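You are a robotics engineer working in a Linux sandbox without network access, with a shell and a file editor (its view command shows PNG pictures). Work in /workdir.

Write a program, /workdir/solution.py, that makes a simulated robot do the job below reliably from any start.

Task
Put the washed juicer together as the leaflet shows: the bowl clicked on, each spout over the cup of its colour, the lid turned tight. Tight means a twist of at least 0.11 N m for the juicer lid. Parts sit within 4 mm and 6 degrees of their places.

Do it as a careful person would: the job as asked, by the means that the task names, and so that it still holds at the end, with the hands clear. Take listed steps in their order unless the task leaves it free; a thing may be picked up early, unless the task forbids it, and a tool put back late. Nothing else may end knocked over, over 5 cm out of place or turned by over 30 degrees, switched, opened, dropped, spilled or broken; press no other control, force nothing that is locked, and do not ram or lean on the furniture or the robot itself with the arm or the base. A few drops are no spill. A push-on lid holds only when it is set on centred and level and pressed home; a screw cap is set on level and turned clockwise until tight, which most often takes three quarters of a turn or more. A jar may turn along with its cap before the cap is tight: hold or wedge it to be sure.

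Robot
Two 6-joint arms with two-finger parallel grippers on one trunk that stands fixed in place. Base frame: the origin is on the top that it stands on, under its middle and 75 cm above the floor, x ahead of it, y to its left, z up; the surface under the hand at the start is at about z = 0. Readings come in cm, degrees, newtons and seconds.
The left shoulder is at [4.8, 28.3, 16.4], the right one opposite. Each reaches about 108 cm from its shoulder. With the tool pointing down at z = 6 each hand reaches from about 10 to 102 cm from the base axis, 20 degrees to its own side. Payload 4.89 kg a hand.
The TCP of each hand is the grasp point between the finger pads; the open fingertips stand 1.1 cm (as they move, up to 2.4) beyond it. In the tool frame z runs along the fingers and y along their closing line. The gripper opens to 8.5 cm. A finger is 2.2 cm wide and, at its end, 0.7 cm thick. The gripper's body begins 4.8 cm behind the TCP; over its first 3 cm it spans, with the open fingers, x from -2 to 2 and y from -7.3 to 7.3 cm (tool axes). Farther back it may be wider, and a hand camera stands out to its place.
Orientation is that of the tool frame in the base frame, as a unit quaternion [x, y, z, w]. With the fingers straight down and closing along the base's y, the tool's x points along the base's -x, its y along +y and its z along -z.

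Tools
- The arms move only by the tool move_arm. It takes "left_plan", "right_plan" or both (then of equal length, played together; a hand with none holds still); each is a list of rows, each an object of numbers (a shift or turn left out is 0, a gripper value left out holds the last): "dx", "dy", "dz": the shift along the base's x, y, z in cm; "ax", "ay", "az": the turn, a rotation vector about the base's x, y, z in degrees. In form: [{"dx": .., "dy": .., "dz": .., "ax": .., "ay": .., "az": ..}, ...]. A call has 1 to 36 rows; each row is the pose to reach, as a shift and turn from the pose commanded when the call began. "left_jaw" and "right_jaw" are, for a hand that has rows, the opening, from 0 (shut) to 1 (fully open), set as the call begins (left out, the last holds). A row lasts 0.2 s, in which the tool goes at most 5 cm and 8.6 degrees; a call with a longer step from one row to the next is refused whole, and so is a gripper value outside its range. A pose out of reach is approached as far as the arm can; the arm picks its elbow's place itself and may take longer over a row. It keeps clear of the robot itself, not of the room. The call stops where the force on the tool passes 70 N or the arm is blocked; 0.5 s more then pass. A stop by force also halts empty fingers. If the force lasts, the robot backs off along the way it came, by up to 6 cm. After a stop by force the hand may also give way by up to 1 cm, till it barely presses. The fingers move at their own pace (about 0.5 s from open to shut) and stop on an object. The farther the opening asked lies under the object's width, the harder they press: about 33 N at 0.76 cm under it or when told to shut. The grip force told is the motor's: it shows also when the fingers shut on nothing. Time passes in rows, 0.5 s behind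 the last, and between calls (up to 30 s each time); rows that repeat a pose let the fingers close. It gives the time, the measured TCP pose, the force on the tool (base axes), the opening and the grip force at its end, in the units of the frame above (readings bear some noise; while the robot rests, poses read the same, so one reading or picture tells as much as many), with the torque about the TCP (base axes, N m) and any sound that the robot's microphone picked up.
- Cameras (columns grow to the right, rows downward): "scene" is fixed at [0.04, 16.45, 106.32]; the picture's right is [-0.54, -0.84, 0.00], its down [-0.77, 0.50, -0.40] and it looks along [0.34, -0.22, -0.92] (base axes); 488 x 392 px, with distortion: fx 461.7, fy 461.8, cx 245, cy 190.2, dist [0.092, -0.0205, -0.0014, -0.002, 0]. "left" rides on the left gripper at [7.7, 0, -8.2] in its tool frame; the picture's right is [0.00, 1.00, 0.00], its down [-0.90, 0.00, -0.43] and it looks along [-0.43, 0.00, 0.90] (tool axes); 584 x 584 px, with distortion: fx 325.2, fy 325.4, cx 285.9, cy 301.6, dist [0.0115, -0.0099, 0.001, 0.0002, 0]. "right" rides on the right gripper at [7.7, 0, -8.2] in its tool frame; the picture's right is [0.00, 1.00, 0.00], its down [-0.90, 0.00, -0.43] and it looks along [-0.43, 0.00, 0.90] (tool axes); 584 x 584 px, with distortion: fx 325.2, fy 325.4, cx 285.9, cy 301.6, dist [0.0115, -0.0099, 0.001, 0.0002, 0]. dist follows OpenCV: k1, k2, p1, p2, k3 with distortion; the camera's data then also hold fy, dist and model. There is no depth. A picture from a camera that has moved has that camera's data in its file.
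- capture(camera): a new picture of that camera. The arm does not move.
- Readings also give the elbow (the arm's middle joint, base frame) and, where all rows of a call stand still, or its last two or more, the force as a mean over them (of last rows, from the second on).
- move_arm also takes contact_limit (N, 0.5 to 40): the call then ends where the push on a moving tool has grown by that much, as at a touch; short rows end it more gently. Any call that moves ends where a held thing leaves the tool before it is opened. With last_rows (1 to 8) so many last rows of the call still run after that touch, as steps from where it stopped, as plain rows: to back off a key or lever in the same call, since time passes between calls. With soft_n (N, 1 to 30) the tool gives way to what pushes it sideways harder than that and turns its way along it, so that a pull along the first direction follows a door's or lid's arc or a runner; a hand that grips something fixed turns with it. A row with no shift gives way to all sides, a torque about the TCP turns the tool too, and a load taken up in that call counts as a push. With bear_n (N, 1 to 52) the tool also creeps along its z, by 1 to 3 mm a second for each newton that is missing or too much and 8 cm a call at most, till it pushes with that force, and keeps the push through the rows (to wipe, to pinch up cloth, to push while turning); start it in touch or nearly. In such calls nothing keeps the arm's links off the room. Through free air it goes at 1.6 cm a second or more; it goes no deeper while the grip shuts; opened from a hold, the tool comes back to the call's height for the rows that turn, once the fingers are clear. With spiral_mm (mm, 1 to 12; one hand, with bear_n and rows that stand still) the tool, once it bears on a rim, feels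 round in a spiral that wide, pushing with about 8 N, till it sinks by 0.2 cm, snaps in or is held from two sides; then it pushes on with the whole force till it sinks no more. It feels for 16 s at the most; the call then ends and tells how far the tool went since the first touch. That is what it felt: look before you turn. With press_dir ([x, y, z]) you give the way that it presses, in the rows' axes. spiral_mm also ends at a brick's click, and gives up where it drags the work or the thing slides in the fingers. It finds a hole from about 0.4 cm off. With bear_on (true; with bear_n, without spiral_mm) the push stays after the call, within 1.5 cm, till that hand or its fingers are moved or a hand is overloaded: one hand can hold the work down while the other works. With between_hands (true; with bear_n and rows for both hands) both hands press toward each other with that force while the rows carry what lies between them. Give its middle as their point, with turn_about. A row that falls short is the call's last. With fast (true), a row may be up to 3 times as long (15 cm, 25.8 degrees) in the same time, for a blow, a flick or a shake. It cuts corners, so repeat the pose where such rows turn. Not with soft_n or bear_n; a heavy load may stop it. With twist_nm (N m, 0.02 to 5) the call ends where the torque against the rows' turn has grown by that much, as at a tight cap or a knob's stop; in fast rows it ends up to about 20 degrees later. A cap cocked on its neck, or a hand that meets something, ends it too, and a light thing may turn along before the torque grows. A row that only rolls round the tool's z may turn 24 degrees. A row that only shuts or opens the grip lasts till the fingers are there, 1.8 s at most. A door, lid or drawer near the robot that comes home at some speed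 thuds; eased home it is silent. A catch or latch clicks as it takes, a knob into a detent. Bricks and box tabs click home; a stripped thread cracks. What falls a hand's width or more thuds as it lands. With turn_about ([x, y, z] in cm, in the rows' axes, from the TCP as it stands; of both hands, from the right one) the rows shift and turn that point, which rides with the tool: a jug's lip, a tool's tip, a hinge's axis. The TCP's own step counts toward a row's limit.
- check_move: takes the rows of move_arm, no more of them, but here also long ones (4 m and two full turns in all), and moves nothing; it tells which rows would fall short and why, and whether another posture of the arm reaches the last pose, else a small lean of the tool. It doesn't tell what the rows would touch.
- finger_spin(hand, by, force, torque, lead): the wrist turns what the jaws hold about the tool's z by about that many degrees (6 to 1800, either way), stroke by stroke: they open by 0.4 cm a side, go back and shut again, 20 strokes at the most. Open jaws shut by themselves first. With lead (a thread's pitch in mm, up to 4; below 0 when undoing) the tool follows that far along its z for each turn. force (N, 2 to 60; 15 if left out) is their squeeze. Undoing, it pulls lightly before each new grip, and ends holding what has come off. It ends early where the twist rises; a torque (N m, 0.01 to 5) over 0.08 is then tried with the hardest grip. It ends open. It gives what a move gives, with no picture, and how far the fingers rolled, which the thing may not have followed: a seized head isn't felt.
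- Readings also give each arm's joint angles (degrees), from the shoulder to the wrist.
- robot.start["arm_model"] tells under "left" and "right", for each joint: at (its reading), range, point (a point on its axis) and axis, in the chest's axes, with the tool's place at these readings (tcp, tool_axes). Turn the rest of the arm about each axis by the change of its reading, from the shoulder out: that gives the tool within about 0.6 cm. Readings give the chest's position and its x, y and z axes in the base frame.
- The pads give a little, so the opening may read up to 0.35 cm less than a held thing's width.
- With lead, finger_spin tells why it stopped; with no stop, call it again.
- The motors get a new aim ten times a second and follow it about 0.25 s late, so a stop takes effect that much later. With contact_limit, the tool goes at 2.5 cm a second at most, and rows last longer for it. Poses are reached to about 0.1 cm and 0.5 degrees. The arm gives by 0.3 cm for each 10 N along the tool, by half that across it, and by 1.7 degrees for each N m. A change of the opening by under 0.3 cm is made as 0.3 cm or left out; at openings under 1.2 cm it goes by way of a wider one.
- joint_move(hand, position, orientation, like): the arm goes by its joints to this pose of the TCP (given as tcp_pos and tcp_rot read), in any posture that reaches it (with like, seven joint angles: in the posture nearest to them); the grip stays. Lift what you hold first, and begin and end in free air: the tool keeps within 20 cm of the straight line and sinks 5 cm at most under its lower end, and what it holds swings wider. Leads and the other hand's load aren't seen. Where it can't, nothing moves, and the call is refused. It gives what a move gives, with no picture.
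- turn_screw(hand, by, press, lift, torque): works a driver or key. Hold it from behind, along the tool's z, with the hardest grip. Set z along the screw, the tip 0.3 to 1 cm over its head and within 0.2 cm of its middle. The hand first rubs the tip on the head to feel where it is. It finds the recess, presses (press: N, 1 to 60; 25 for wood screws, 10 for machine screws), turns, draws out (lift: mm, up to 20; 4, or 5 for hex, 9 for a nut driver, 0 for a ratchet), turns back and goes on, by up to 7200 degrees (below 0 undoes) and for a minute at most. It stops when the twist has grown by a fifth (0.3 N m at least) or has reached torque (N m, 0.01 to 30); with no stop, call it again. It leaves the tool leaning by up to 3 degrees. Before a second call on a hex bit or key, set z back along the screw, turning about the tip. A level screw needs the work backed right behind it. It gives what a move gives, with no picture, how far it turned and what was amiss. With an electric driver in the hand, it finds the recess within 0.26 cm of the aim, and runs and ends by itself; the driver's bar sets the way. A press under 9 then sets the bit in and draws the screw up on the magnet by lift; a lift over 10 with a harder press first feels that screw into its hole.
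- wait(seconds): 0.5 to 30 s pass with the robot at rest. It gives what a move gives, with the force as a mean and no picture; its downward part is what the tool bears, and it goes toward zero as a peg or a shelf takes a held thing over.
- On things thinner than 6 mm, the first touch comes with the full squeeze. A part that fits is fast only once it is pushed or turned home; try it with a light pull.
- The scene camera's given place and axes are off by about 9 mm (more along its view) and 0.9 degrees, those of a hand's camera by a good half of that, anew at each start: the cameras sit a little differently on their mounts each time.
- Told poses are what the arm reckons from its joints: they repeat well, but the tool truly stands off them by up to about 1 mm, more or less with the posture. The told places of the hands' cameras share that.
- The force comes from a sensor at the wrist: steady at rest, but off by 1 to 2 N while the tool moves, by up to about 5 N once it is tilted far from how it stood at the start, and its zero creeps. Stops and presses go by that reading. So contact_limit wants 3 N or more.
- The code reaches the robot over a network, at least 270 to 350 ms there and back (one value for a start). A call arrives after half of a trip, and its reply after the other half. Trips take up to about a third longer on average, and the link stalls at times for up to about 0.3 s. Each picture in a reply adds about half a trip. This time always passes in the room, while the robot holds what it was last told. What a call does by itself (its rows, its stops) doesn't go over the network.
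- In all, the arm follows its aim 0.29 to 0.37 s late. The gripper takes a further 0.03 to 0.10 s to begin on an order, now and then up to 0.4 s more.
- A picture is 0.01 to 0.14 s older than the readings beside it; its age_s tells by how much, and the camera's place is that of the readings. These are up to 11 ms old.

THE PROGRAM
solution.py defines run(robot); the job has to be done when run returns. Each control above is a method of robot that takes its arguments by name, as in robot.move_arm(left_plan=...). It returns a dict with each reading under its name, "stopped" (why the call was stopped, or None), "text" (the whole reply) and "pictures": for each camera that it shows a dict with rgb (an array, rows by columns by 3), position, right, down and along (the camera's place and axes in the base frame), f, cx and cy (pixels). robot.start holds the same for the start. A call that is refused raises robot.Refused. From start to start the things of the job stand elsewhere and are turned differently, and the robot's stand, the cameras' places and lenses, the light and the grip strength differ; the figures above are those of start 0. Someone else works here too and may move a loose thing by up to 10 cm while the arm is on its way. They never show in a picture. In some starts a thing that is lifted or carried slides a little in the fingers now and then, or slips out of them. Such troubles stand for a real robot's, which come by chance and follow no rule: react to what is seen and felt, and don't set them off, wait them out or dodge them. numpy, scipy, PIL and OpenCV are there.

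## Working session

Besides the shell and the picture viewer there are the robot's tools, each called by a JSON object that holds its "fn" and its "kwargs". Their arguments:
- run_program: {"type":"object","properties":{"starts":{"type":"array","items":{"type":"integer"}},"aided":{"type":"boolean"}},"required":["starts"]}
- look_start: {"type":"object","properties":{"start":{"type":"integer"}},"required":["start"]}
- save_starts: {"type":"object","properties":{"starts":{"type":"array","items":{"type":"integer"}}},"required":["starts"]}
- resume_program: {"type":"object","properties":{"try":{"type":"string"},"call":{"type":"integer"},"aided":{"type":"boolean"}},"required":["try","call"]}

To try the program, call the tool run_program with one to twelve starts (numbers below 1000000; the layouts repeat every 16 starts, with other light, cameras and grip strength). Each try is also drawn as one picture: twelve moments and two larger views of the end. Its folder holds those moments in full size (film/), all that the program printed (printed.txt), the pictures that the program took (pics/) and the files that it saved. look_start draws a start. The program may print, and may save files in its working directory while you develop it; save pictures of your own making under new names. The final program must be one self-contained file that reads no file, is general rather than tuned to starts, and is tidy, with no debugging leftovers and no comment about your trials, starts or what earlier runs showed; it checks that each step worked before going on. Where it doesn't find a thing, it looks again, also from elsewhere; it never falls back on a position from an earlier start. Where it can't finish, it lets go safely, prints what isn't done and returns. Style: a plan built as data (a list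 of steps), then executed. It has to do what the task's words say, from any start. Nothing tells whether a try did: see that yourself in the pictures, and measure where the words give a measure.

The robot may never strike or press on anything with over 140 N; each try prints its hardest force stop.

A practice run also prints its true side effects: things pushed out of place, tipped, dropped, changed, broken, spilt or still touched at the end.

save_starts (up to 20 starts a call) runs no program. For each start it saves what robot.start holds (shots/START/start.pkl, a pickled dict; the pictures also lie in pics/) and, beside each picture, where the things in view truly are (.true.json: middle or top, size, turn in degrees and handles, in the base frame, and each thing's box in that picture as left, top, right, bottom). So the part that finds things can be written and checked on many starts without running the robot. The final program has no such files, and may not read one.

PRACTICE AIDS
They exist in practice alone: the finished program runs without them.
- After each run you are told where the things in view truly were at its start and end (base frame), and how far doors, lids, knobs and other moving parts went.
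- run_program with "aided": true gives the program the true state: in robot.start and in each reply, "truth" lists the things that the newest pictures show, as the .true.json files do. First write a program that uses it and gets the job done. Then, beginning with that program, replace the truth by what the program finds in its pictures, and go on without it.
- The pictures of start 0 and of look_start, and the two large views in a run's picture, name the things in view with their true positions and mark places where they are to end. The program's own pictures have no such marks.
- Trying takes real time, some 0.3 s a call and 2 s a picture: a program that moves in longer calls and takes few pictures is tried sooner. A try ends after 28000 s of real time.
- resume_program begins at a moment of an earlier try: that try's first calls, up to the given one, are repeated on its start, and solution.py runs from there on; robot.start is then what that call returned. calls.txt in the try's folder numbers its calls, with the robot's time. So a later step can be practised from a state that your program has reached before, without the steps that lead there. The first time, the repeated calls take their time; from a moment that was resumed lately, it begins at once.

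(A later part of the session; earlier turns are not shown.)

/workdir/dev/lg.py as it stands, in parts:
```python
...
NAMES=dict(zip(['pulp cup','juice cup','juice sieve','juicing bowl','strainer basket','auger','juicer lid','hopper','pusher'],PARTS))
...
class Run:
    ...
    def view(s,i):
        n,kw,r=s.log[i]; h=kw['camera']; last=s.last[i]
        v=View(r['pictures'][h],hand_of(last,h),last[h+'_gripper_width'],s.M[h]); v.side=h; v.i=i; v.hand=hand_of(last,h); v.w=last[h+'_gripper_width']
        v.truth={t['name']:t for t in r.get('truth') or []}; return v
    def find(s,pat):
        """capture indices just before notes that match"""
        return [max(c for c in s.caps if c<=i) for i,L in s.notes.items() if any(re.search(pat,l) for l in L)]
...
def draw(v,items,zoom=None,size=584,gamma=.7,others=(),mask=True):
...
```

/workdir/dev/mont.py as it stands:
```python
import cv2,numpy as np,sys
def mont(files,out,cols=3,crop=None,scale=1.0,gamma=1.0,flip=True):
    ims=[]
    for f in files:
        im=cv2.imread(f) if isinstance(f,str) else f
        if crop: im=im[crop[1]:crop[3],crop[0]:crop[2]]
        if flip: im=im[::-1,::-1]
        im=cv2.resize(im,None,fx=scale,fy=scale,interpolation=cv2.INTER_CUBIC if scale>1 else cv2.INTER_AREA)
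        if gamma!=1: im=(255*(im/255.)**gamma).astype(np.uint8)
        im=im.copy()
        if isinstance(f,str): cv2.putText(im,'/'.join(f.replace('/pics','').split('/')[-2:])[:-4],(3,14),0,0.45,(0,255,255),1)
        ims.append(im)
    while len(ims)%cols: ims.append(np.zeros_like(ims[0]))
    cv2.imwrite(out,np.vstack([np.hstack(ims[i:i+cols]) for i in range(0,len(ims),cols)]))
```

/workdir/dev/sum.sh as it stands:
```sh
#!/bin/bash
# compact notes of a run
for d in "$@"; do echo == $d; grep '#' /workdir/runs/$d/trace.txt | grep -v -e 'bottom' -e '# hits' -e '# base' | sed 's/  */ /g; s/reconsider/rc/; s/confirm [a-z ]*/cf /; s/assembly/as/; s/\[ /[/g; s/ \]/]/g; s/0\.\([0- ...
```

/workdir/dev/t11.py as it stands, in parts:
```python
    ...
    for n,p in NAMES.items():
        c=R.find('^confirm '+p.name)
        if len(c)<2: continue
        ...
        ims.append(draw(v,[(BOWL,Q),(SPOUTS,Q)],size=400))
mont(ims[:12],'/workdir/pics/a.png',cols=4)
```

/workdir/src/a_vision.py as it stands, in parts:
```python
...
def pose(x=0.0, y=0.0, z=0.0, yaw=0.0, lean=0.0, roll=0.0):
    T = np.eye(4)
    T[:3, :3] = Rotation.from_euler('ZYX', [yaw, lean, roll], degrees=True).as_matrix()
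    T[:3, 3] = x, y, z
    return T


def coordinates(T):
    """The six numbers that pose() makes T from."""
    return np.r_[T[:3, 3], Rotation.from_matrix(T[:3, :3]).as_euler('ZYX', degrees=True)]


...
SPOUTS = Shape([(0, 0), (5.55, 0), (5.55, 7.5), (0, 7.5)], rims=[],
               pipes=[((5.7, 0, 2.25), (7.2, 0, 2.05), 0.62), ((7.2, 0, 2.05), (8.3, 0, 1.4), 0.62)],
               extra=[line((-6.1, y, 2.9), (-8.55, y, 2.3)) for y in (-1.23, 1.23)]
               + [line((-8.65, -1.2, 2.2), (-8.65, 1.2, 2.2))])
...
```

{"fn": "run_program", "kwargs": {"starts": [3,5,6,8,12,15], "aided": true}}

```text
start 3: the program ran to its end; ended at 455 s after 262 calls; force stops 0; side effects: none; picture: runs/011_start3/film.png
truly, at the start (base frame, cm): juicer base middle [39.5, -0.6, 5.5], turned -180.0 degrees; juice cup middle [29.6, -22.3, 3.4], turned 51.0 degrees; pulp cup middle [45.4, -39.4, 3.4], turned -92.0 degrees; juice sieve middle [36.3, -37.7, 1.4], turned -92.0 degrees; hopper middle [22.2, 35.2, 2.1], turned -82.0 degrees; strainer basket middle [25.4, -35.8, 4.1], turned 84.0 degrees; auger middle [31.7, 20.3, 4.1], turned -91.0 degrees; pusher middle [22.8, 22.0, 4.4], turned -91.0 degrees; juicing bowl middle [42.8, 27.6, 4.2], turned -91.0 degrees; juicer lid middle [43.2, -25.1, 4.2], turned -92.0 degrees; square bowl middle [52.8, 53.1, 17.1], turned -81.0 degrees; wire rack middle [58.3, 60.0, 8.6], turned -93.0 degrees; square bowl middle [53.1, 66.2, 17.2], turned -99.0 degrees; square bowl middle [61.2, 31.5, 2.2], turned -100.0 degrees; square bowl middle [62.5, 65.3, 17.1], turned -85.0 degrees; juicer leaflet middle [61.8, -31.6, 13.3], turned -90.0 degrees
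truly, at the end (base frame, cm): juicer base middle [39.5, -0.6, 5.5], turned -180.0 degrees; juice cup middle [29.7, -0.7, 3.7], turned 50.0 degrees; pulp cup middle [49.3, -0.7, 3.7], turned -92.0 degrees; juice sieve middle [29.7, -0.7, 6.8], turned -91.0 degrees; hopper middle [39.4, -0.6, 22.5], turned -83.0 degrees; pusher middle [39.3, -0.7, 21.4], turned -91.0 degrees; juicing bowl middle [39.4, -0.6, 11.8], turned 179.0 degrees; juicer lid middle [39.5, -0.6, 18.5], turned 88.0 degrees; square bowl middle [52.8, 53.1, 17.1], turned -81.0 degrees; square bowl middle [53.1, 66.2, 17.2], turned -99.0 degrees; blue tray middle [34.7, -30.6, 0.6], turned -92.0 degrees; wire rack middle [58.3, 60.0, 8.6], turned -93.0 degrees; teal tray middle [34.3, 27.8, 0.6], turned -91.0 degrees; square bowl middle [62.5, 65.3, 17.1], turned -85.0 degrees; juicer leaflet middle [61.8, -31.6, 13.3], turned -90.0 degrees
The juicer is put together.

start 5: the program ran to its end; ended at 550 s after 324 calls; force stops 0; side effects: none; picture: runs/011_start5/film.png
truly, at the start (base frame, cm): juicer base middle [27.7, 8.9, 5.5], turned 177.0 degrees; juice cup middle [19.3, -3.7, 3.0], turned 175.0 degrees; pulp cup middle [41.4, -26.8, 3.4], turned -116.0 degrees; juice sieve middle [31.6, -27.6, 1.4], turned -90.0 degrees; hopper middle [24.7, 44.3, 2.1], turned 1.0 degrees; strainer basket middle [20.4, -27.4, 4.1], turned -90.0 degrees; auger middle [27.3, 29.9, 4.1], turned -90.0 degrees; pusher middle [18.3, 31.4, 4.4], turned -90.0 degrees; juicing bowl middle [38.3, 37.3, 4.2], turned -90.0 degrees; juicer lid middle [38.1, -14.8, 4.2], turned -90.0 degrees; square bowl middle [47.6, 61.9, 17.1], turned -79.0 degrees; teal tray middle [29.8,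 37.4, 0.6], turned -90.0 degrees; juicer leaflet middle [56.6, -22.3, 13.3], turned -90.0 degrees; square bowl middle [57.4, 39.4, 2.2], turned -114.0 degrees; wire rack middle [52.8, 69.0, 8.6], turned -91.0 degrees; square bowl middle [47.4, 74.9, 17.2], turned -97.0 degrees
truly, at the end (base frame, cm): juicer base middle [27.7, 8.9, 5.5], turned 177.0 degrees; juice cup middle [17.9, 9.5, 3.7], turned 171.0 degrees; juice sieve middle [17.9, 9.5, 6.8], turned -94.0 degrees; hopper middle [27.8, 8.9, 22.5], turned -9.0 degrees; pusher middle [27.7, 8.9, 21.4], turned -64.0 degrees; juicing bowl middle [27.7, 9.0, 11.8], turned 175.0 degrees; juicer lid middle [27.7, 9.0, 18.5], turned 86.0 degrees; square bowl middle [47.6, 61.9, 17.1], turned -79.0 degrees; teal tray middle [29.8, 37.3, 0.6], turned -90.0 degrees; wire rack middle [52.8, 69.0, 8.6], turned -91.0 degrees; juicer leaflet middle [56.6, -22.3, 13.3], turned -90.0 degrees; square bowl middle [57.4, 39.4, 2.2], turned -114.0 degrees; blue tray middle [29.8, -20.6, 0.6], turned -90.0 degrees
Trouble: the pulp cup has shifted.
Trouble: the bowl does not go onto its place.
Trouble: the left hand was stopped on its way.
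Trouble: the fingers met something on the way down to the hopper.
The juicer is put together.

start 6: the program ran to its end; ended at 519 s after 306 calls; force stops 0; side effects: none; picture: runs/011_start6/film.png
truly, at the start (base frame, cm): juicer base middle [38.2, 12.3, 5.5], turned 162.0 degrees; juice cup middle [26.9, -3.5, 3.0], turned 74.0 degrees; pulp cup middle [40.8, -29.1, 3.4], turned -90.0 degrees; juice sieve middle [32.6, -28.4, 1.4], turned 77.0 degrees; hopper middle [22.5, 46.2, 2.1], turned 76.0 degrees; strainer basket middle [20.4, -27.4, 4.1], turned -90.0 degrees; auger middle [27.3, 29.9, 4.1], turned -90.0 degrees; pusher middle [18.3, 31.4, 4.4], turned -90.0 degrees; juicing bowl middle [39.2, 44.5, 4.2], turned -10.0 degrees; juicer lid middle [38.1, -14.8, 4.2], turned -90.0 degrees; square bowl middle [49.7, 62.7, 17.1], turned -78.0 degrees; teal tray middle [29.8, 37.4, 0.6], turned -90.0 degrees; square bowl middle [58.6, 44.2, 2.2], turned -107.0 degrees; wire rack middle [54.8, 69.9, 8.6], turned -90.0 degrees; square bowl middle [49.2, 75.7, 17.2], turned -96.0 degrees; juicer leaflet middle [56.8, -21.6, 13.3], turned -90.0 degrees
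truly, at the end (base frame, cm): juicer base middle [38.2, 12.3, 5.5], turned 162.0 degrees; juice cup middle [28.7, 15.4, 3.7], turned 71.0 degrees; pulp cup middle [47.5, 9.4, 3.7], turned -93.0 degrees; juice sieve middle [28.8, 15.4, 6.8], turned 73.0 degrees; hopper middle [38.2, 12.2, 22.5], turned 71.0 degrees; pusher middle [38.2, 12.3, 21.4], turned -63.0 degrees; juicing bowl middle [38.1, 12.3, 11.8], turned 162.0 degrees; juicer lid middle [38.2, 12.3, 18.5], turned 87.0 degrees; square bowl middle [49.7, 62.7, 17.1], turned -78.0 degrees; teal tray middle [29.8, 37.4, 0.6], turned -90.0 degrees; wire rack middle [54.8, 69.9, 8.6], turned -90.0 degrees; blue tray middle [29.8, -20.5, 0.6], turned -90.0 degrees; juicer leaflet middle [56.8, -21.6, 13.3], turned -90.0 degrees; square bowl middle [58.6, 44.2, 2.2], turned -107.0 degrees
The juicer is put together.

start 8: the program ran to its end; ended at 477 s after 251 calls; force stops 0; side effects: none; picture: runs/011_start8/film.png
truly, at the start (base frame, cm): juicer base middle [39.5, -6.2, 5.5], turned -93.0 degrees; juice cup middle [28.5, -30.3, 3.4], turned 126.0 degrees; pulp cup middle [45.8, -44.1, 3.4], turned -90.0 degrees; juice sieve middle [36.6, -42.6, 1.4], turned -90.0 degrees; hopper middle [30.0, 32.1, 2.1], turned -67.0 degrees; strainer basket middle [25.4, -42.4, 4.1], turned -90.0 degrees; auger middle [32.3, 14.9, 4.1], turned -90.0 degrees; pusher middle [23.3, 16.4, 4.4], turned -90.0 degrees; juicing bowl middle [45.4, 22.3, 4.2], turned 100.0 degrees; juicer lid middle [43.1, -29.8, 4.2], turned -90.0 degrees; square bowl middle [53.6, 47.2, 17.1], turned -75.0 degrees; juicer leaflet middle [61.8, -36.6, 13.3], turned -90.0 degrees; square bowl middle [62.7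, 28.2, 2.2], turned -129.0 degrees; wire rack middle [58.3, 54.7, 8.6], turned -87.0 degrees; square bowl middle [62.0, 60.3, 17.1], turned -78.0 degrees; teal tray middle [34.8, 22.4, 0.6], turned -90.0 degrees
truly, at the end (base frame, cm): juicer base middle [39.4, -6.2, 5.5], turned -93.0 degrees; juice cup middle [38.9, -16.0, 3.7], turned -162.0 degrees; pulp cup middle [39.9, 3.6, 3.7], turned -18.0 degrees; juice sieve middle [38.9, -16.0, 6.8], turned 12.0 degrees; hopper middle [39.5, -6.1, 22.5], turned -71.0 degrees; pusher middle [39.4, -6.2, 21.4], turned -93.0 degrees; juicing bowl middle [39.4, -6.2, 11.8], turned -94.0 degrees; juicer lid middle [39.4, -6.2, 18.5], turned 87.0 degrees; square bowl middle [53.6, 47.2, 17.1], turned -75.0 degrees; blue tray middle [34.8, -35.6, 0.6], turned -90.0 degrees; wire rack middle [58.3, 54.7, 8.6], turned -87.0 degrees; juicer leaflet middle [61.8, -36.6, 13.3], turned -90.0 degrees; teal tray middle [34.8, 22.4, 0.6], turned -90.0 degrees
Trouble: the sieve is not where it was.
The juicer is put together.

start 12: the program ran to its end; ended at 563 s after 329 calls; force stops 0; side effects: none; picture: runs/011_start12/film.png
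truly, at the start (base frame, cm): juicer base middle [31.2, 7.7, 5.5], turned -5.0 degrees; juice cup middle [19.2, -20.1, 3.4], turned 137.0 degrees; pulp cup middle [40.5, -34.0, 3.4], turned -90.0 degrees; juice sieve middle [31.3, -32.4, 1.4], turned -90.0 degrees; hopper middle [25.2, 40.7, 2.1], turned -67.0 degrees; strainer basket middle [18.4, -30.9, 4.1], turned 87.0 degrees; auger middle [27.3, 24.9, 4.1], turned -90.0 degrees; juicing bowl middle [38.3, 32.3, 4.2], turned -90.0 degrees; juicer lid middle [36.3, -20.3, 4.2], turned -90.0 degrees; square bowl middle [48.9, 56.8, 17.1], turned -80.0 degrees; square bowl middle [48.8, 69.8, 17.2], turned -98.0 degrees; wire rack middle [54.2, 63.8, 8.6], turned -92.0 degrees; square bowl middle [58.3, 69.2, 17.1], turned -83.0 degrees; square bowl middle [58.8, 39.3, 2.2], turned -71.0 degrees; teal tray middle [29.8, 32.4, 0.6], turned -90.0 degrees; juicer leaflet middle [56.8, -26.6, 13.3], turned -90.0 degrees
truly, at the end (base frame, cm): juicer base middle [31.2, 7.7, 5.5], turned -5.0 degrees; pulp cup middle [21.4, 8.7, 3.7], turned -95.0 degrees; juice sieve middle [41.0, 6.7, 6.8], turned -28.0 degrees; hopper middle [31.1, 7.7, 22.5], turned -136.0 degrees; pusher middle [31.1, 7.7, 21.4], turned -65.0 degrees; juicing bowl middle [31.2, 7.7, 11.8], turned -6.0 degrees; juicer lid middle [31.2, 7.7, 18.5], turned 89.0 degrees; teal tray middle [29.8, 32.4, 0.6], turned -90.0 degrees; wire rack middle [54.2, 63.8, 8.6], turned -92.0 degrees; blue tray middle [29.5, -25.4, 0.6], turned -90.0 degrees; juicer leaflet middle [56.8, -26.6, 13.3], turned -90.0 degrees; square bowl middle [58.8, 39.3, 2.2], turned -71.0 degrees
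Trouble: the sieve is not where it was.
Trouble: the bowl sits askew.
Trouble: the pusher does not go onto its place.
The juicer is put together.

start 15: the program ran to its end; ended at 539 s after 320 calls; force stops 0; side effects: none; picture: runs/011_start15/film.png
truly, at the start (base frame, cm): juicer base middle [25.7, 0.8, 5.5], turned 179.0 degrees; juice cup middle [25.8, -16.4, 3.4], turned 40.0 degrees; pulp cup middle [40.8, -34.1, 3.4], turned -90.0 degrees; juice sieve middle [31.6, -32.6, 1.4], turned -90.0 degrees; hopper middle [23.6, 37.9, 2.1], turned -89.0 degrees; auger middle [27.1, 25.4, 4.1], turned -90.0 degrees; pusher middle [18.1, 27.0, 4.4], turned -90.0 degrees; juicing bowl middle [39.5, 38.2, 4.2], turned 15.0 degrees; juicer lid middle [38.1, -19.8, 4.2], turned -90.0 degrees; square bowl middle [47.7, 58.0, 17.1], turned -75.0 degrees; wire rack middle [52.5, 65.4, 8.6], turned -88.0 degrees; juicer leaflet middle [56.8, -26.2, 13.3], turned -91.0 degrees; square bowl middle [60.3, 39.0, 2.2], turned -86.0 degrees; square bowl middle [46.6, 71.0, 17.2], turned -93.0 degrees; square bowl middle [56.1, 71.1, 17.1], turned -79.0 degrees; teal tray middle [29.7, 32.9, 0.6], turned -90.0 degrees
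truly, at the end (base frame, cm): juicer base middle [25.7, 0.8, 5.5], turned 179.0 degrees; juice cup middle [15.9, 1.0, 3.7], turned 41.0 degrees; pulp cup middle [35.6, 0.5, 3.7], turned -97.0 degrees; juice sieve middle [16.0, 1.0, 6.8], turned -91.0 degrees; hopper middle [25.7, 0.7, 22.5], turned -61.0 degrees; pusher middle [25.7, 0.9, 21.4], turned -61.0 degrees; juicing bowl middle [25.7, 0.8, 11.8], turned 178.0 degrees; juicer lid middle [25.7, 0.8, 18.5], turned 89.0 degrees; square bowl middle [47.7, 58.0, 17.1], turned -75.0 degrees; square bowl middle [46.6, 71.0, 17.2], turned -93.0 degrees; teal tray middle [29.7, 32.9, 0.6], turned -90.0 degrees; wire rack middle [52.5, 65.4, 8.6], turned -88.0 degrees; blue tray middle [29.8, -25.6, 0.6], turned -90.0 degrees; square bowl middle [56.1, 71.1, 17.1], turned -79.0 degrees; juicer leaflet middle [56.8, -26.2, 13.3], turned -91.0 degrees; square bowl middle [60.3, 39.0, 2.2], turned -86.0 degrees
Trouble: the pusher does not go onto its place.
The juicer is put together.
```

```bash
cd /workdir; dev/sum.sh 011_start5 011_start12 | cut -c1-900
```

```text
== 011_start5
grip pulp cup right 7.27 0 0 [0, 180] 2;cf .52 [39.91 -28.79 -.14 0. 0. 0.] [-1.62 -1.96];cf .74 [39.3 -28.93 .36 0. 0. 0.] [-.61 -.14];Trouble: the pulp cup has shifted.;
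grip pulp cup right 7.46 0 0 [0, 180] 2;cf .78 [39.33 -28.9 .44 0. 0. 0.] [.02 .03];cf .75 [39.31 -28.92 .39 0. 0. 0.] [-.01 -.02];shut 5.71;rc .65 .72 [-.05 0. -.05 0. -.03 0.];rc .82 .83 [-.05 0. -.1 0. .1 0.];as [.92 .46];lowered pulp cup True .09 [.02 0.];rc .95 .95 [.04 .01 .14 -0. -.37 .12];check pulp cup .95 [-9.76 -.01 .7 -0. 0. 0.];
grip juice cup right 3.79 0 0 [0, 180] 2;cf .9 [19.5 -3.68 -.09 0. 0. 0.] [.01 -0.];cf .88 [19.46 -3.65 -.06 0. 0. 0.] [-.04 .03];shut 5.71;rc .85 .85 [-.13 0. .05 0. .34 0.];rc .87 .87 [-.09 0. .06 0. .17 0.];as [.83 .52];lowered juice cup True -.06 [-.01 0.];rc .95 .95 [-0. .01 .01 0. .08 .2];check juice cup .95 [9.82 -.03 .7 -0. 0. 0.];
grip sieve right 7.04 0 0 [0, 180] 2;cf .94 [31.74 -27.59 .41 0. 0. 0.] [.01 .04];cf .94 [31.73 -27.59 .41 0. 0. 0.] [-.01 -0.];shut 5.89;rc .91 .92 [.1 0. -.11 0. -.93 0.];rc .87 .88 [.05 0. -.04 0. -.13 0.];as [.87 .61];lowered sieve True .09 [-.02 .01];rc .89 .89 [.01 .01 .07 -0. .11 .52];check sieve .89 [9.85 -.05 5.8 -0. 0. 0.];
grip bowl left 6.66 0 -1 [135, 135] 2;cf .75 [38.5 37.41 .43 -9.1 0. 0.] [-.03 -.04];cf .66 [38.51 37.42 .44 -9.1 0. 0.] [.01 .01];shut .52;rc .54 .66 [.1 .15 -.01 .01 -.42 .02];rc .63 .68 [-.2 -.1 -.15 0. .42 .01];as [.72 .45];lowered bowl True 1.96 [0. .03];rc .65 .69 [-.17 -.05 -.2 -0. .24 .37];as [.69 .45];lowered bowl True 2.02 [.05 -0.];rc .66 .69 [-.18 -.04 -.16 -0. .32 .28];as [.68 .45];lowered bowl True .58 [-.02 -.08];Trouble: the bowl does not go onto its place.;
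grip bowl left 6.46 0 -1 [135, 135] 2;cf .76 [38.72 37.37 .44 -96.83 0. 0.] [-0. -.02];cf .67 [38.73 37.38 .42 -96.83 0. 0.] [0. 0.];shut .52;rc .5 .66 [.02 .18 0. -0. -.25 .03];rc .58 .7 [-.1 -.15 -.02 -.01 .08 -.04];as [.68 .45];lowered bowl True .13 [-0. -.03];rc .89 .9 [-0. -.01 .08 -0. .17 -.07];check bowl .89 [-.03 .04 8.1 -0. 0. 0.];
rc .9 .91 [-.01 -0. .03 -0. .14 -.06];check bowl .9 [.03 .06 8. -.19 0. 0.];
grip strainer basket right 5.94 0 1 [345, 180] 2;cf .82 [2.51 -27.38 .41 0. 0. 0.] [-.01 .02];cf .8 [2.51 -27.37 .41 0. 0. 0.] [-0. .01];shut .49;rc .63 .82 [.14 .02 .01 -0. .36 -.25];rc .8 .81 [-.02 .04 .04 0. -.05 .32];as [.81 .73];lowered strainer basket True -.03 [-.01 .04];rc .92 .93 [0. 0. .05 0. .05 .04];check strainer basket .92 [.01 .05 9.4 -0. 0. 0.];
grip auger left 3.35 0 0 [0, 180] 2;cf .73 [27.53 29.93 .44 0. 0. 0.] [.03 .01];cf .73 [27.55 29.92 .4 0. 0. 0.] [.01 -.01];shut 1.8;rc .78 .78 [0. 0. .04 0. -.48 0.];rc .75 .76 [-.05 0. -.06 0. .49 0.];as [.79 .84];lowered auger True -.01 [.01 -0.];rc .77 .77 [-.04 .01 .15 0. .91 .12];check auger .77 [.06 -.01 9.4 -0. 0. 0.];
grip lid right 3.95 0 0 [0, 180] 2;cf .86 [38.24 -14.79 .4 0. 0. 0.] [-.02 .02];cf .86 [38.24 -14.78 .4 0. 0. 0.] [-.01 .01];shut 4.47;rc .81 .84 [-.09 0. -.01 0. .46 0.];rc .83 .84 [-.08 0. -.05 0. .43 0.];as [.73 .26];lowered lid True .04 [.06 .03];rc .89 .9 [-.06 0. .02 0. .69 .04];check lid .89 [-1.000e-02 2.000e-02 1.505e+01 -.000e+00 .000e+00 .000e+00];
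twist .08;twist .17;twist .19;twist .19;twist .48;rc .9 .9 [0. .03 0. -0. -.03 .3];check lid .9 [-.04 -.05 14.7 -0. 0. 0.];
grip hopper left 7.84 0 -1 [75, 180] 7;Trouble: the left hand was stopped on its way.;
grip hopper left 7.84 0 -1 [75, 180] 7;cf .9 [24.85 44.33 .38 0. 0. 0.] [-.03 -.02];Trouble: the fingers met something on the way down to the hopper.;
grip hopper left 7.96 10 -1 [0, 180] 9;cf .86 [24.9 44.16 .42 0. 0. 0.] [.04 -.16];cf .84 [24.89 44.17 .39 0. 0. 0.] [-.01 .01];shut .43;rc .48 .77 [.25 -.11 -.23 .33 -.05 -1.83];rc .59 .73 [.03 -.09 -.09 .15 -.06 -.95];as [.78 .71];lowered hopper True -.07 [.02 -.03];rc .87 .87 [-.01 -0. -.04 0. .14 -.05];check hopper .87 [-8.00e-02 -2.00e-02 2.09e+01 -.00e+00 .00e+00 .00e+00];
grip pusher left 8.25 20 0 [330, 180] 17;cf .83 [18.69 31.43 .37 0. 0. 0.] [.21 .02];cf .9 [18.68 31.43 .3 0. 0. 0.] [-0. 0.];shut 2.52;rc .84 .88 [.07 -.04 -.02 .01 -1.19 -.69];rc .9 .89 [.18 -.1 .15 .03 -2.46 -1.42];as [.78 .73];lowered pusher True -.11 [.03 -.04];rc .86 .86 [-.02 .06 .1 0. .34 .55];check pusher .86 [1.000e-02 -3.000e-02 1.745e+01 -.000e+00 .000e+00 .000e+00];
The juicer is put together.;
== 011_start12
grip pulp cup right 7.97 0 0 [0, 0] 2;cf .72 [4.53 -33.99 .48 0. 0. 0.] [-.01 -.02];cf .64 [4.53 -33.97 .43 0. 0. 0.] [0. .02];shut 5.77;rc .62 .67 [-.07 0. -.03 0. .24 0.];rc .77 .8 [-.02 0. -.07 0. .41 0.];as [.9 .67];lowered pulp cup True .12 [.04 0.];rc .93 .92 [-.04 0. .09 0. .22 .02];check pulp cup .93 [-9.73 .1 .7 0. 0. 0.];
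grip juice cup right 6.85 0 0 [45, 0] 2;cf .86 [19.28 -2.09 .47 0. 0. 0.] [-.03 -.01];cf .84 [19.27 -2.07 .38 0. 0. 0.] [-.01 .02];shut 5.77;rc .72 .83 [-.02 -.02 -.19 -0. .46 -.46];rc .81 .82 [.02 .02 -.04 -0. .12 -.12];as [.88 .3];lowered juice cup True -.01 [.05 -.06];rc .93 .93 [-.02 -0. .08 -0. .11 -.16];check juice cup .93 [9.89 -.02 .7 0. 0. 0.];
grip sieve right 7.6 0 0 [0, 0] 2;cf .02 [32.34 -34.01 .82 0. 0. 0.] [.98 -1.62];Trouble: the sieve is not where it was.;
grip sieve right 8.34 0 0 [300, 0] 2;cf .86 [36.72 -3.33 .43 0. 0. 0.] [.02 0.];cf .88 [36.73 -3.35 .44 0. 0. 0.] [.02 -.02];shut 5.88;rc .72 .81 [.03 -.05 .06 0. -.16 -.27];rc .82 .83 [-.01 .01 .01 0. .37 .64];as [.81 .42];lowered sieve True .07 [-0. .02];rc .9 .9 [-.02 -.01 .09 .01 .24 -.5];check sieve .9 [9.86 -.02 5.8 0. 0. 0.];
grip bowl left 5.39 0 -1 [45, 45] 2;cf .78 [38.41 32.39 .41 -9.42 0. 0.] [-.04 -.02];cf .66 [38.39 32.4 .43 -9.42 0. 0.] [-.01 .01];shut .52;rc .68 .69 [-.01 .03 .04 -0. .13 -.32];rc .59 .61 [.09 -.01 -.04 0. -.05 -.64];as [.83 .67];lowered bowl True .08 [-.04 .01];rc .9 .9 [-0. -0. .04 0. .02 -.05];check bowl .9 [.06 .02 8.1 -16.22 0. 0.];
Trouble: the bowl sits askew.;
grip bowl right 1.88 0 -1 [15, 15] 2;cf .83 [31.3 7.72 8.17 -21.68 0. 0.] [-.04 -.06];cf .67 [31.31 7.72 8.16 -21.68 0. 0.] [.01 0.];shut .44;rc .65 .66 [-.02 -.07 .12 -.01 .38 -.46];rc .61 .67 [.02 -.08 .11 -0. .32 -.39];as [.8 .47];lowered bowl True .05 [-0. -0.];rc .89 .89 [-0. 0. .07 0. -.07 -.01];check bowl .89 [.05 -.01 8.1 -.93 0. 0.];
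rc .88 .88 [-0. 0. .07 0. -.08 .01];check bowl .88 [0. -.02 8. .51 0. 0.];
grip strainer basket right 8.21 0 1 [330, 0] 4;cf .75 [18.46 -3.88 .42 0. 0. 0.] [-.02 .02];cf .74 [18.46 -3.88 .45 0. 0. 0.] [-0. -0.];shut .47;rc .76 .79 [.04 .07 -.02 -0. .04 -.04];rc .73 .74 [.03 .01 -.03 0. .02 .05];as [.74 .72];lowered strainer basket True .06 [-.04 -.02];rc .9 .91 [-.01 .01 .08 0. -.1 .06];check strainer basket .9 [-.04 -.01 9.4 0. 0. 0.];
grip auger left 2.73 0 0 [0, 0] 2;cf .75 [27.46 24.94 .43 0. 0. 0.] [.02 .02];cf .75 [27.48 24.95 .41 0. 0. 0.] [.03 0.];shut 1.79;rc .68 .75 [.07 0. -.12 0. -.47 0.];rc .67 .73 [-.02 0. -.13 0. .3 0.];as [.79 .83];lowered auger True .15 [.01 0.];rc .8 .8 [.01 -.01 .09 0. -.41 -.11];check auger .8 [.01 .11 9.4 0. 0. 0.];
grip lid right 4.37 0 0 [0, 0] 2;cf .77 [36.38 -2.33 .46 0. 0. 0.] [.03 -0.];cf .77 [36.36 -2.34 .42 0. 0. 0.] [-.01 -.01];shut 4.47;rc .78 .81 [.01 0. -.07 0. -.29 0.];rc .77 .77 [-0. 0. -.04 0. -.06 0.];as [.74 .26];lowered lid True .38 [.01 -.05];rc .61 .76 [-.04 0. -.42 0. .43 0.];as [.76 .26];lowered lid True -.02 [-.01 -.08];rc .79 .79 [.07 .01 .05 -0. -.79 .09];check lid .79 [0. -.09 15.05 0. 0. 0.];
twist .14;twist .18;twist .2;twist .19;twist .35;rc .85 .85 [-.02 .04 -.09 0. .18 .38];check lid .85 [-1.00e-02 -1.00e-01 1.47e+01 .00e+00 .00e+00 .00e+00];
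grip hopper left 7.02 0 -1 [60, 0] 5;cf .86 [25.34 4.78 .42 0. 0. 0.] [-.02 .04];cf .83 [25.32 4.8 .41 0. 0. 0.] [-.02 .02];shut .31;rc .3 .79 [.36 .03 -.18 .03 -2.03 -1.54];rc .79 .81 [-.06 .07 -.09 -0. -.4 -.13];as [.76 .79];lowered hopper True .02 [.02 -.02];rc .82 .83 [.01 -.01 -.05 -0. -.22 -.27];check hopper .82 [.00e+00 1.00e-02 2.09e+01 .00e+00 .00e+00 .00e+00];
grip pusher left 6.29 10 0 [330, 0] 9;cf .78 [18.45 26.38 .27 0. 0. 0.] [.03 -.07];cf .75 [18.45 26.39 .31 0. 0. 0.] [-0. .01];shut 2.52;rc .78 .77 [.03 -.02 .02 0. -.22 -.13];rc .7 .82 [.9 -.52 .88 .67 -11.39 -6.68];as [.78 .82];lowered pusher True 5.18 [.03 .02];rc .73 .79 [-.08 .04 -.08 .01 1.23 .71];as [.78 .66];lowered pusher True 5.2 [-0. .01];rc .75 .67 [.53 -.31 .63 .17 -5.81 -3.37];as [.76 .66];lowered pusher True 5.19 [.05 -.06];Trouble: the pusher does not go onto its place.;
grip pusher left 6.3 10 0 [330, 0] 9;cf .79 [18.47 26.41 .29 0. 0. 0.] [.04 -.07];cf .75 [18.48 26.4 .31 0. 0. 0.] [.01 -.01];shut 2.52;rc .77 .77 [.01 -0. .04 0. .08 .04];rc .72 .79 [.8 -.46 .75 .51 -1.02 -5.85];as [.78 .82];lowered pusher True -.2 [-.04 .03];rc .89 .9 [.04 .03 .07 -0. -.44 .29];check pusher .89 [-7.000e-02 1.000e-02 1.745e+01 .000e+00 .000e+00 .000e+00];
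The juicer is put together.;
```

View /workdir/runs/011_start5/film.png

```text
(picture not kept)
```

```bash
cd /workdir && sed -i 's|s/0\\.\\(\[0-9\]\\)/.\\1/g|s/\\([^0-9]\\)0\\.\\([0-9]\\)/\\1.\\2/g|' dev/sum.sh && cat dev/sum.sh | tail -1 | cut -c100-330; grep -n -A16 'grip hopper' runs/011_start5/trace.txt | grep -v check_move | cut -c1-330 | head -24; cd dev; cat > t12.py <<'E'
from lg import *
ims=[]
def show(d,name,lo,k):
    R=Run(d); p=NAMES[name]; s=R.find('^confirm '+p.name)[lo]
    for i in [c for c in R.caps if c>s][:k]:
        v=R.view(i); t=v.truth.get(name); print(d,i,t and (t['centre'],t['yaw'],t['tilt']),'hand',coordinates(v.hand),R.notes.get(i))
        T=pose(*t['centre'][:2],t['centre'][2]-p.shape.height/2,t['yaw'])
        ims.append(draw(v,[(p.shape,T)]+[(SPOUTS,T)]*p.keyed,size=440))
show('011_start5','juicing bowl',1,3); show('011_start12','juicing bowl',1,3); show('011_start12','pusher',1,3); show('011_start15','pusher',1,3)
mont(ims[:12],'/workdir/pics/a.png',cols=3)
E
python3 t12.py
```

```text
 -e '# base' | sed 's/  */ /g; s/reconsider/rc/; s/confirm [a-z ]*/cf /; s/assembly/as/; s/\[ /[/g; s/ \]/]/g; s/\([^0-9]\)0\.\([0-9]\)/\1.\2/g' | awk '{printf "%s;", substr($0,4,90)} /check|Trouble/{print ""}'; echo; done
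363:   # grip hopper left 7.84 0 -1 [75, 180] 7
364-250 t=456.2 l p=[29.22, 43.3, 10.15] yaw=75.4 F=[-1.0, 0.1, 0.2] T=[0.0, -0.13, 0.0] w=1.48 {'left_jaw': 0.18} the left upper arm leant on something, up to 87 N | hardest press of base, trunk or arm so far: 83 N | stops so far: 1 | stopped in row 17 (left hand): the arm was blocked (upper arm on something outside); the comma
365-## Trouble: the left hand was stopped on its way.
373:   # grip hopper left 7.84 0 -1 [75, 180] 7
374-258 t=463.7 l p=[29.1, 43.19, 7.98] yaw=74.9 F=[0.0, 0.7, 0.1] T=[-0.1, 0.0, 0.01] w=1.48 {'left_jaw': 0.18} the left upper arm leant on something, up to 72 N | hardest press of base, trunk or arm so far: 83 N | stops so far: 1
375-259 capture 
376-   # confirm hopper 0.9 [24.85 44.33  0.38  0.    0.    0.  ] [-0.03 -0.02]
377-260 t=465.4 l p=[29.18, 43.15, 8.08] yaw=74.9 F=[-0.2, 0.6, -0.2] T=[-0.09, -0.02, 0.01] w=1.48 {} the left upper arm leant on something, up to 22 N | hardest press of base, trunk or arm so far: 83 N | stops so far: 1
378-261 t=467.5 l p=[29.16, 43.29, 6.51] yaw=75.5 F=[-0.5, 0.3, -0.2] T=[-0.03, -0.07, -0.04] w=1.48 {'contact_limit': 5} the left upper arm leant on something, up to 80 N | hardest press of base, trunk or arm so far: 83 N | stops so far: 2 | stopped in row 7 (left hand): the arm was blocked (upper arm on something outside); the
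379-## Trouble: the fingers met something on the way down to the hopper.
389:   # grip hopper left 7.96 10 -1 [0, 180] 9
390-271 t=476.2 l p=[25.25, 39.96, 8.05] yaw=-0.0 F=[-0.6, 0.0, 0.1] T=[0.0, -0.09, -0.01] w=1.48 {'left_jaw': 0.18} the left upper arm leant on something, up to 67 N | hardest press of base, trunk or arm so far: 83 N | stops so far: 2
391-272 capture 
392-   # confirm hopper 0.86 [24.9  44.16  0.42  0.    0.    0.  ] [ 0.04 -0.16]
393-273 t=478.0 l p=[25.28, 39.78, 8.2] yaw=0.1 F=[-1.3, 0.4, -0.2] T=[-0.05, -0.16, -0.01] w=1.48 {} hardest press of base, trunk or arm so far: 83 N | stops so far: 2
394-274 t=480.5 l p=[25.36, 39.73, 5.37] yaw=-0.4 F=[-0.8, 0.5, -0.3] T=[-0.07, -0.1, 0.02] w=1.48 {'contact_limit': 5} hardest press of base, trunk or arm so far: 83 N | stops so far: 2
395-275 capture 
396-   # confirm hopper 0.84 [24.89 44.17  0.39  0.    0.    0.  ] [-0.01  0.01]
397-276 t=483.1 l p=[25.37, 39.74, 5.41] yaw=-0.5 F=[-0.7, 0.6, 0.6] T=[-0.01, -0.15, 0.02] w=0.43 {'left_jaw': 0.0} hardest press of base, trunk or arm so far: 83 N | stops so far: 2
398-   # shut 0.43
399-277 t=485.6 l p=[25.28, 39.72, 9.29] yaw=0.1 F=[-0.9, 0.1, -1.4] T=[0.0, -0.08, 0.0] w=0.43 {'contact_limit': 15} hardest press of base, trunk or arm so far: 83 N | stops so far: 2
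400-278 capture 
401-   # reconsider 0.48 0.77 [ 0.25 -0.11 -0.23  0.33 -0.05 -1.83]
402-279 t=490.3 l p=[27.88, 4.5, 28.4] yaw=-3.1 F=[-0.7, 0.2, 0.0] T=[-0.03, -0.12, 0.01] w=0.41 {} hardest press of base, trunk or arm so far: 83 N | stops so far: 2
011_start5 116 ([38.5, 37.3, 8.1], -92.0, 0) hand [42.25 33.61 11.71 44.67 -0.19  0.17] ['reconsider 0.54 0.66 [ 0.1   0.15 -0.01  0.01 -0.42  0.02]']
011_start5 118 ([27.8, 9.0, 15.7], 172.0, 0) hand [ 24.03   5.28  19.49 -46.16   0.15   0.06] ['reconsider 0.63 0.68 [-0.2  -0.1  -0.15  0.    0.42  0.01]', 'assembly [0.72 0.45]']
011_start5 121 ([27.9, 9.0, 13.6], 178.0, 0) hand [ 24.43   5.01  17.33 -40.86  -0.24   0.33] ['bottom True']
011_start12 119 ([38.3, 32.3, 8.1], -91.0, 0) hand [ 34.55  28.6   11.65 -45.54   0.11  -0.04] ['reconsider 0.68 0.69 [-0.01  0.03  0.04 -0.    0.13 -0.32]']
011_start12 121 ([31.4, 7.7, 16.0], -14.0, 0) hand [34.13  3.19 19.56 31.69 -0.36  0.02] ['reconsider 0.59 0.61 [ 0.09 -0.01 -0.04  0.   -0.05 -0.64]', 'assembly [0.83 0.67]']
011_start12 125 ([31.3, 7.7, 11.9], -22.0, 0) hand [33.4   2.87 15.47 23.77  0.11  0.02] ['bottom True']
011_start12 276 ([18.3, 26.5, 8.3], -89.0, 1) hand [ 18.8   26.19  12.64 -29.77  10.1    0.05] ['reconsider 0.78 0.77 [ 0.03 -0.02  0.02  0.   -0.22 -0.13]']
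011_start12 278 ([31.1, 7.7, 29.6], -65.0, 1) hand [31.66  7.63 33.89 -5.65  9.87 -0.14] ['reconsider 0.7 0.82 [  0.9   -0.52   0.88   0.67 -11.39  -6.68]', 'assembly [0.78 0.82]']
011_start12 281 ([30.9, 7.7, 26.1], -65.0, 13) hand [32.39  7.59 30.14 -5.12 23.1   0.12] ['bottom True']
011_start15 265 ([18.2, 27.0, 8.3], -90.0, 1) hand [ 18.42  26.82  12.71 -44.97  10.17   0.26] ['reconsider 0.69 0.69 [ 0.04 -0.04 -0.24  0.    0.22  0.22]']
011_start15 267 ([25.8, 0.8, 29.5], -46.0, 2) hand [26.14  1.03 33.81 -1.19  9.87 -0.45] ['reconsider 0.48 0.75 [ 0.55 -0.55  0.45  0.28 -5.67 -5.7 ]', 'assembly [0.75 0.81]']
011_start15 270 ([25.6, 0.8, 26.0], -47.0, 8) hand [26.53  0.95 30.32 -1.17 17.94 -0.07] ['bottom True']
```

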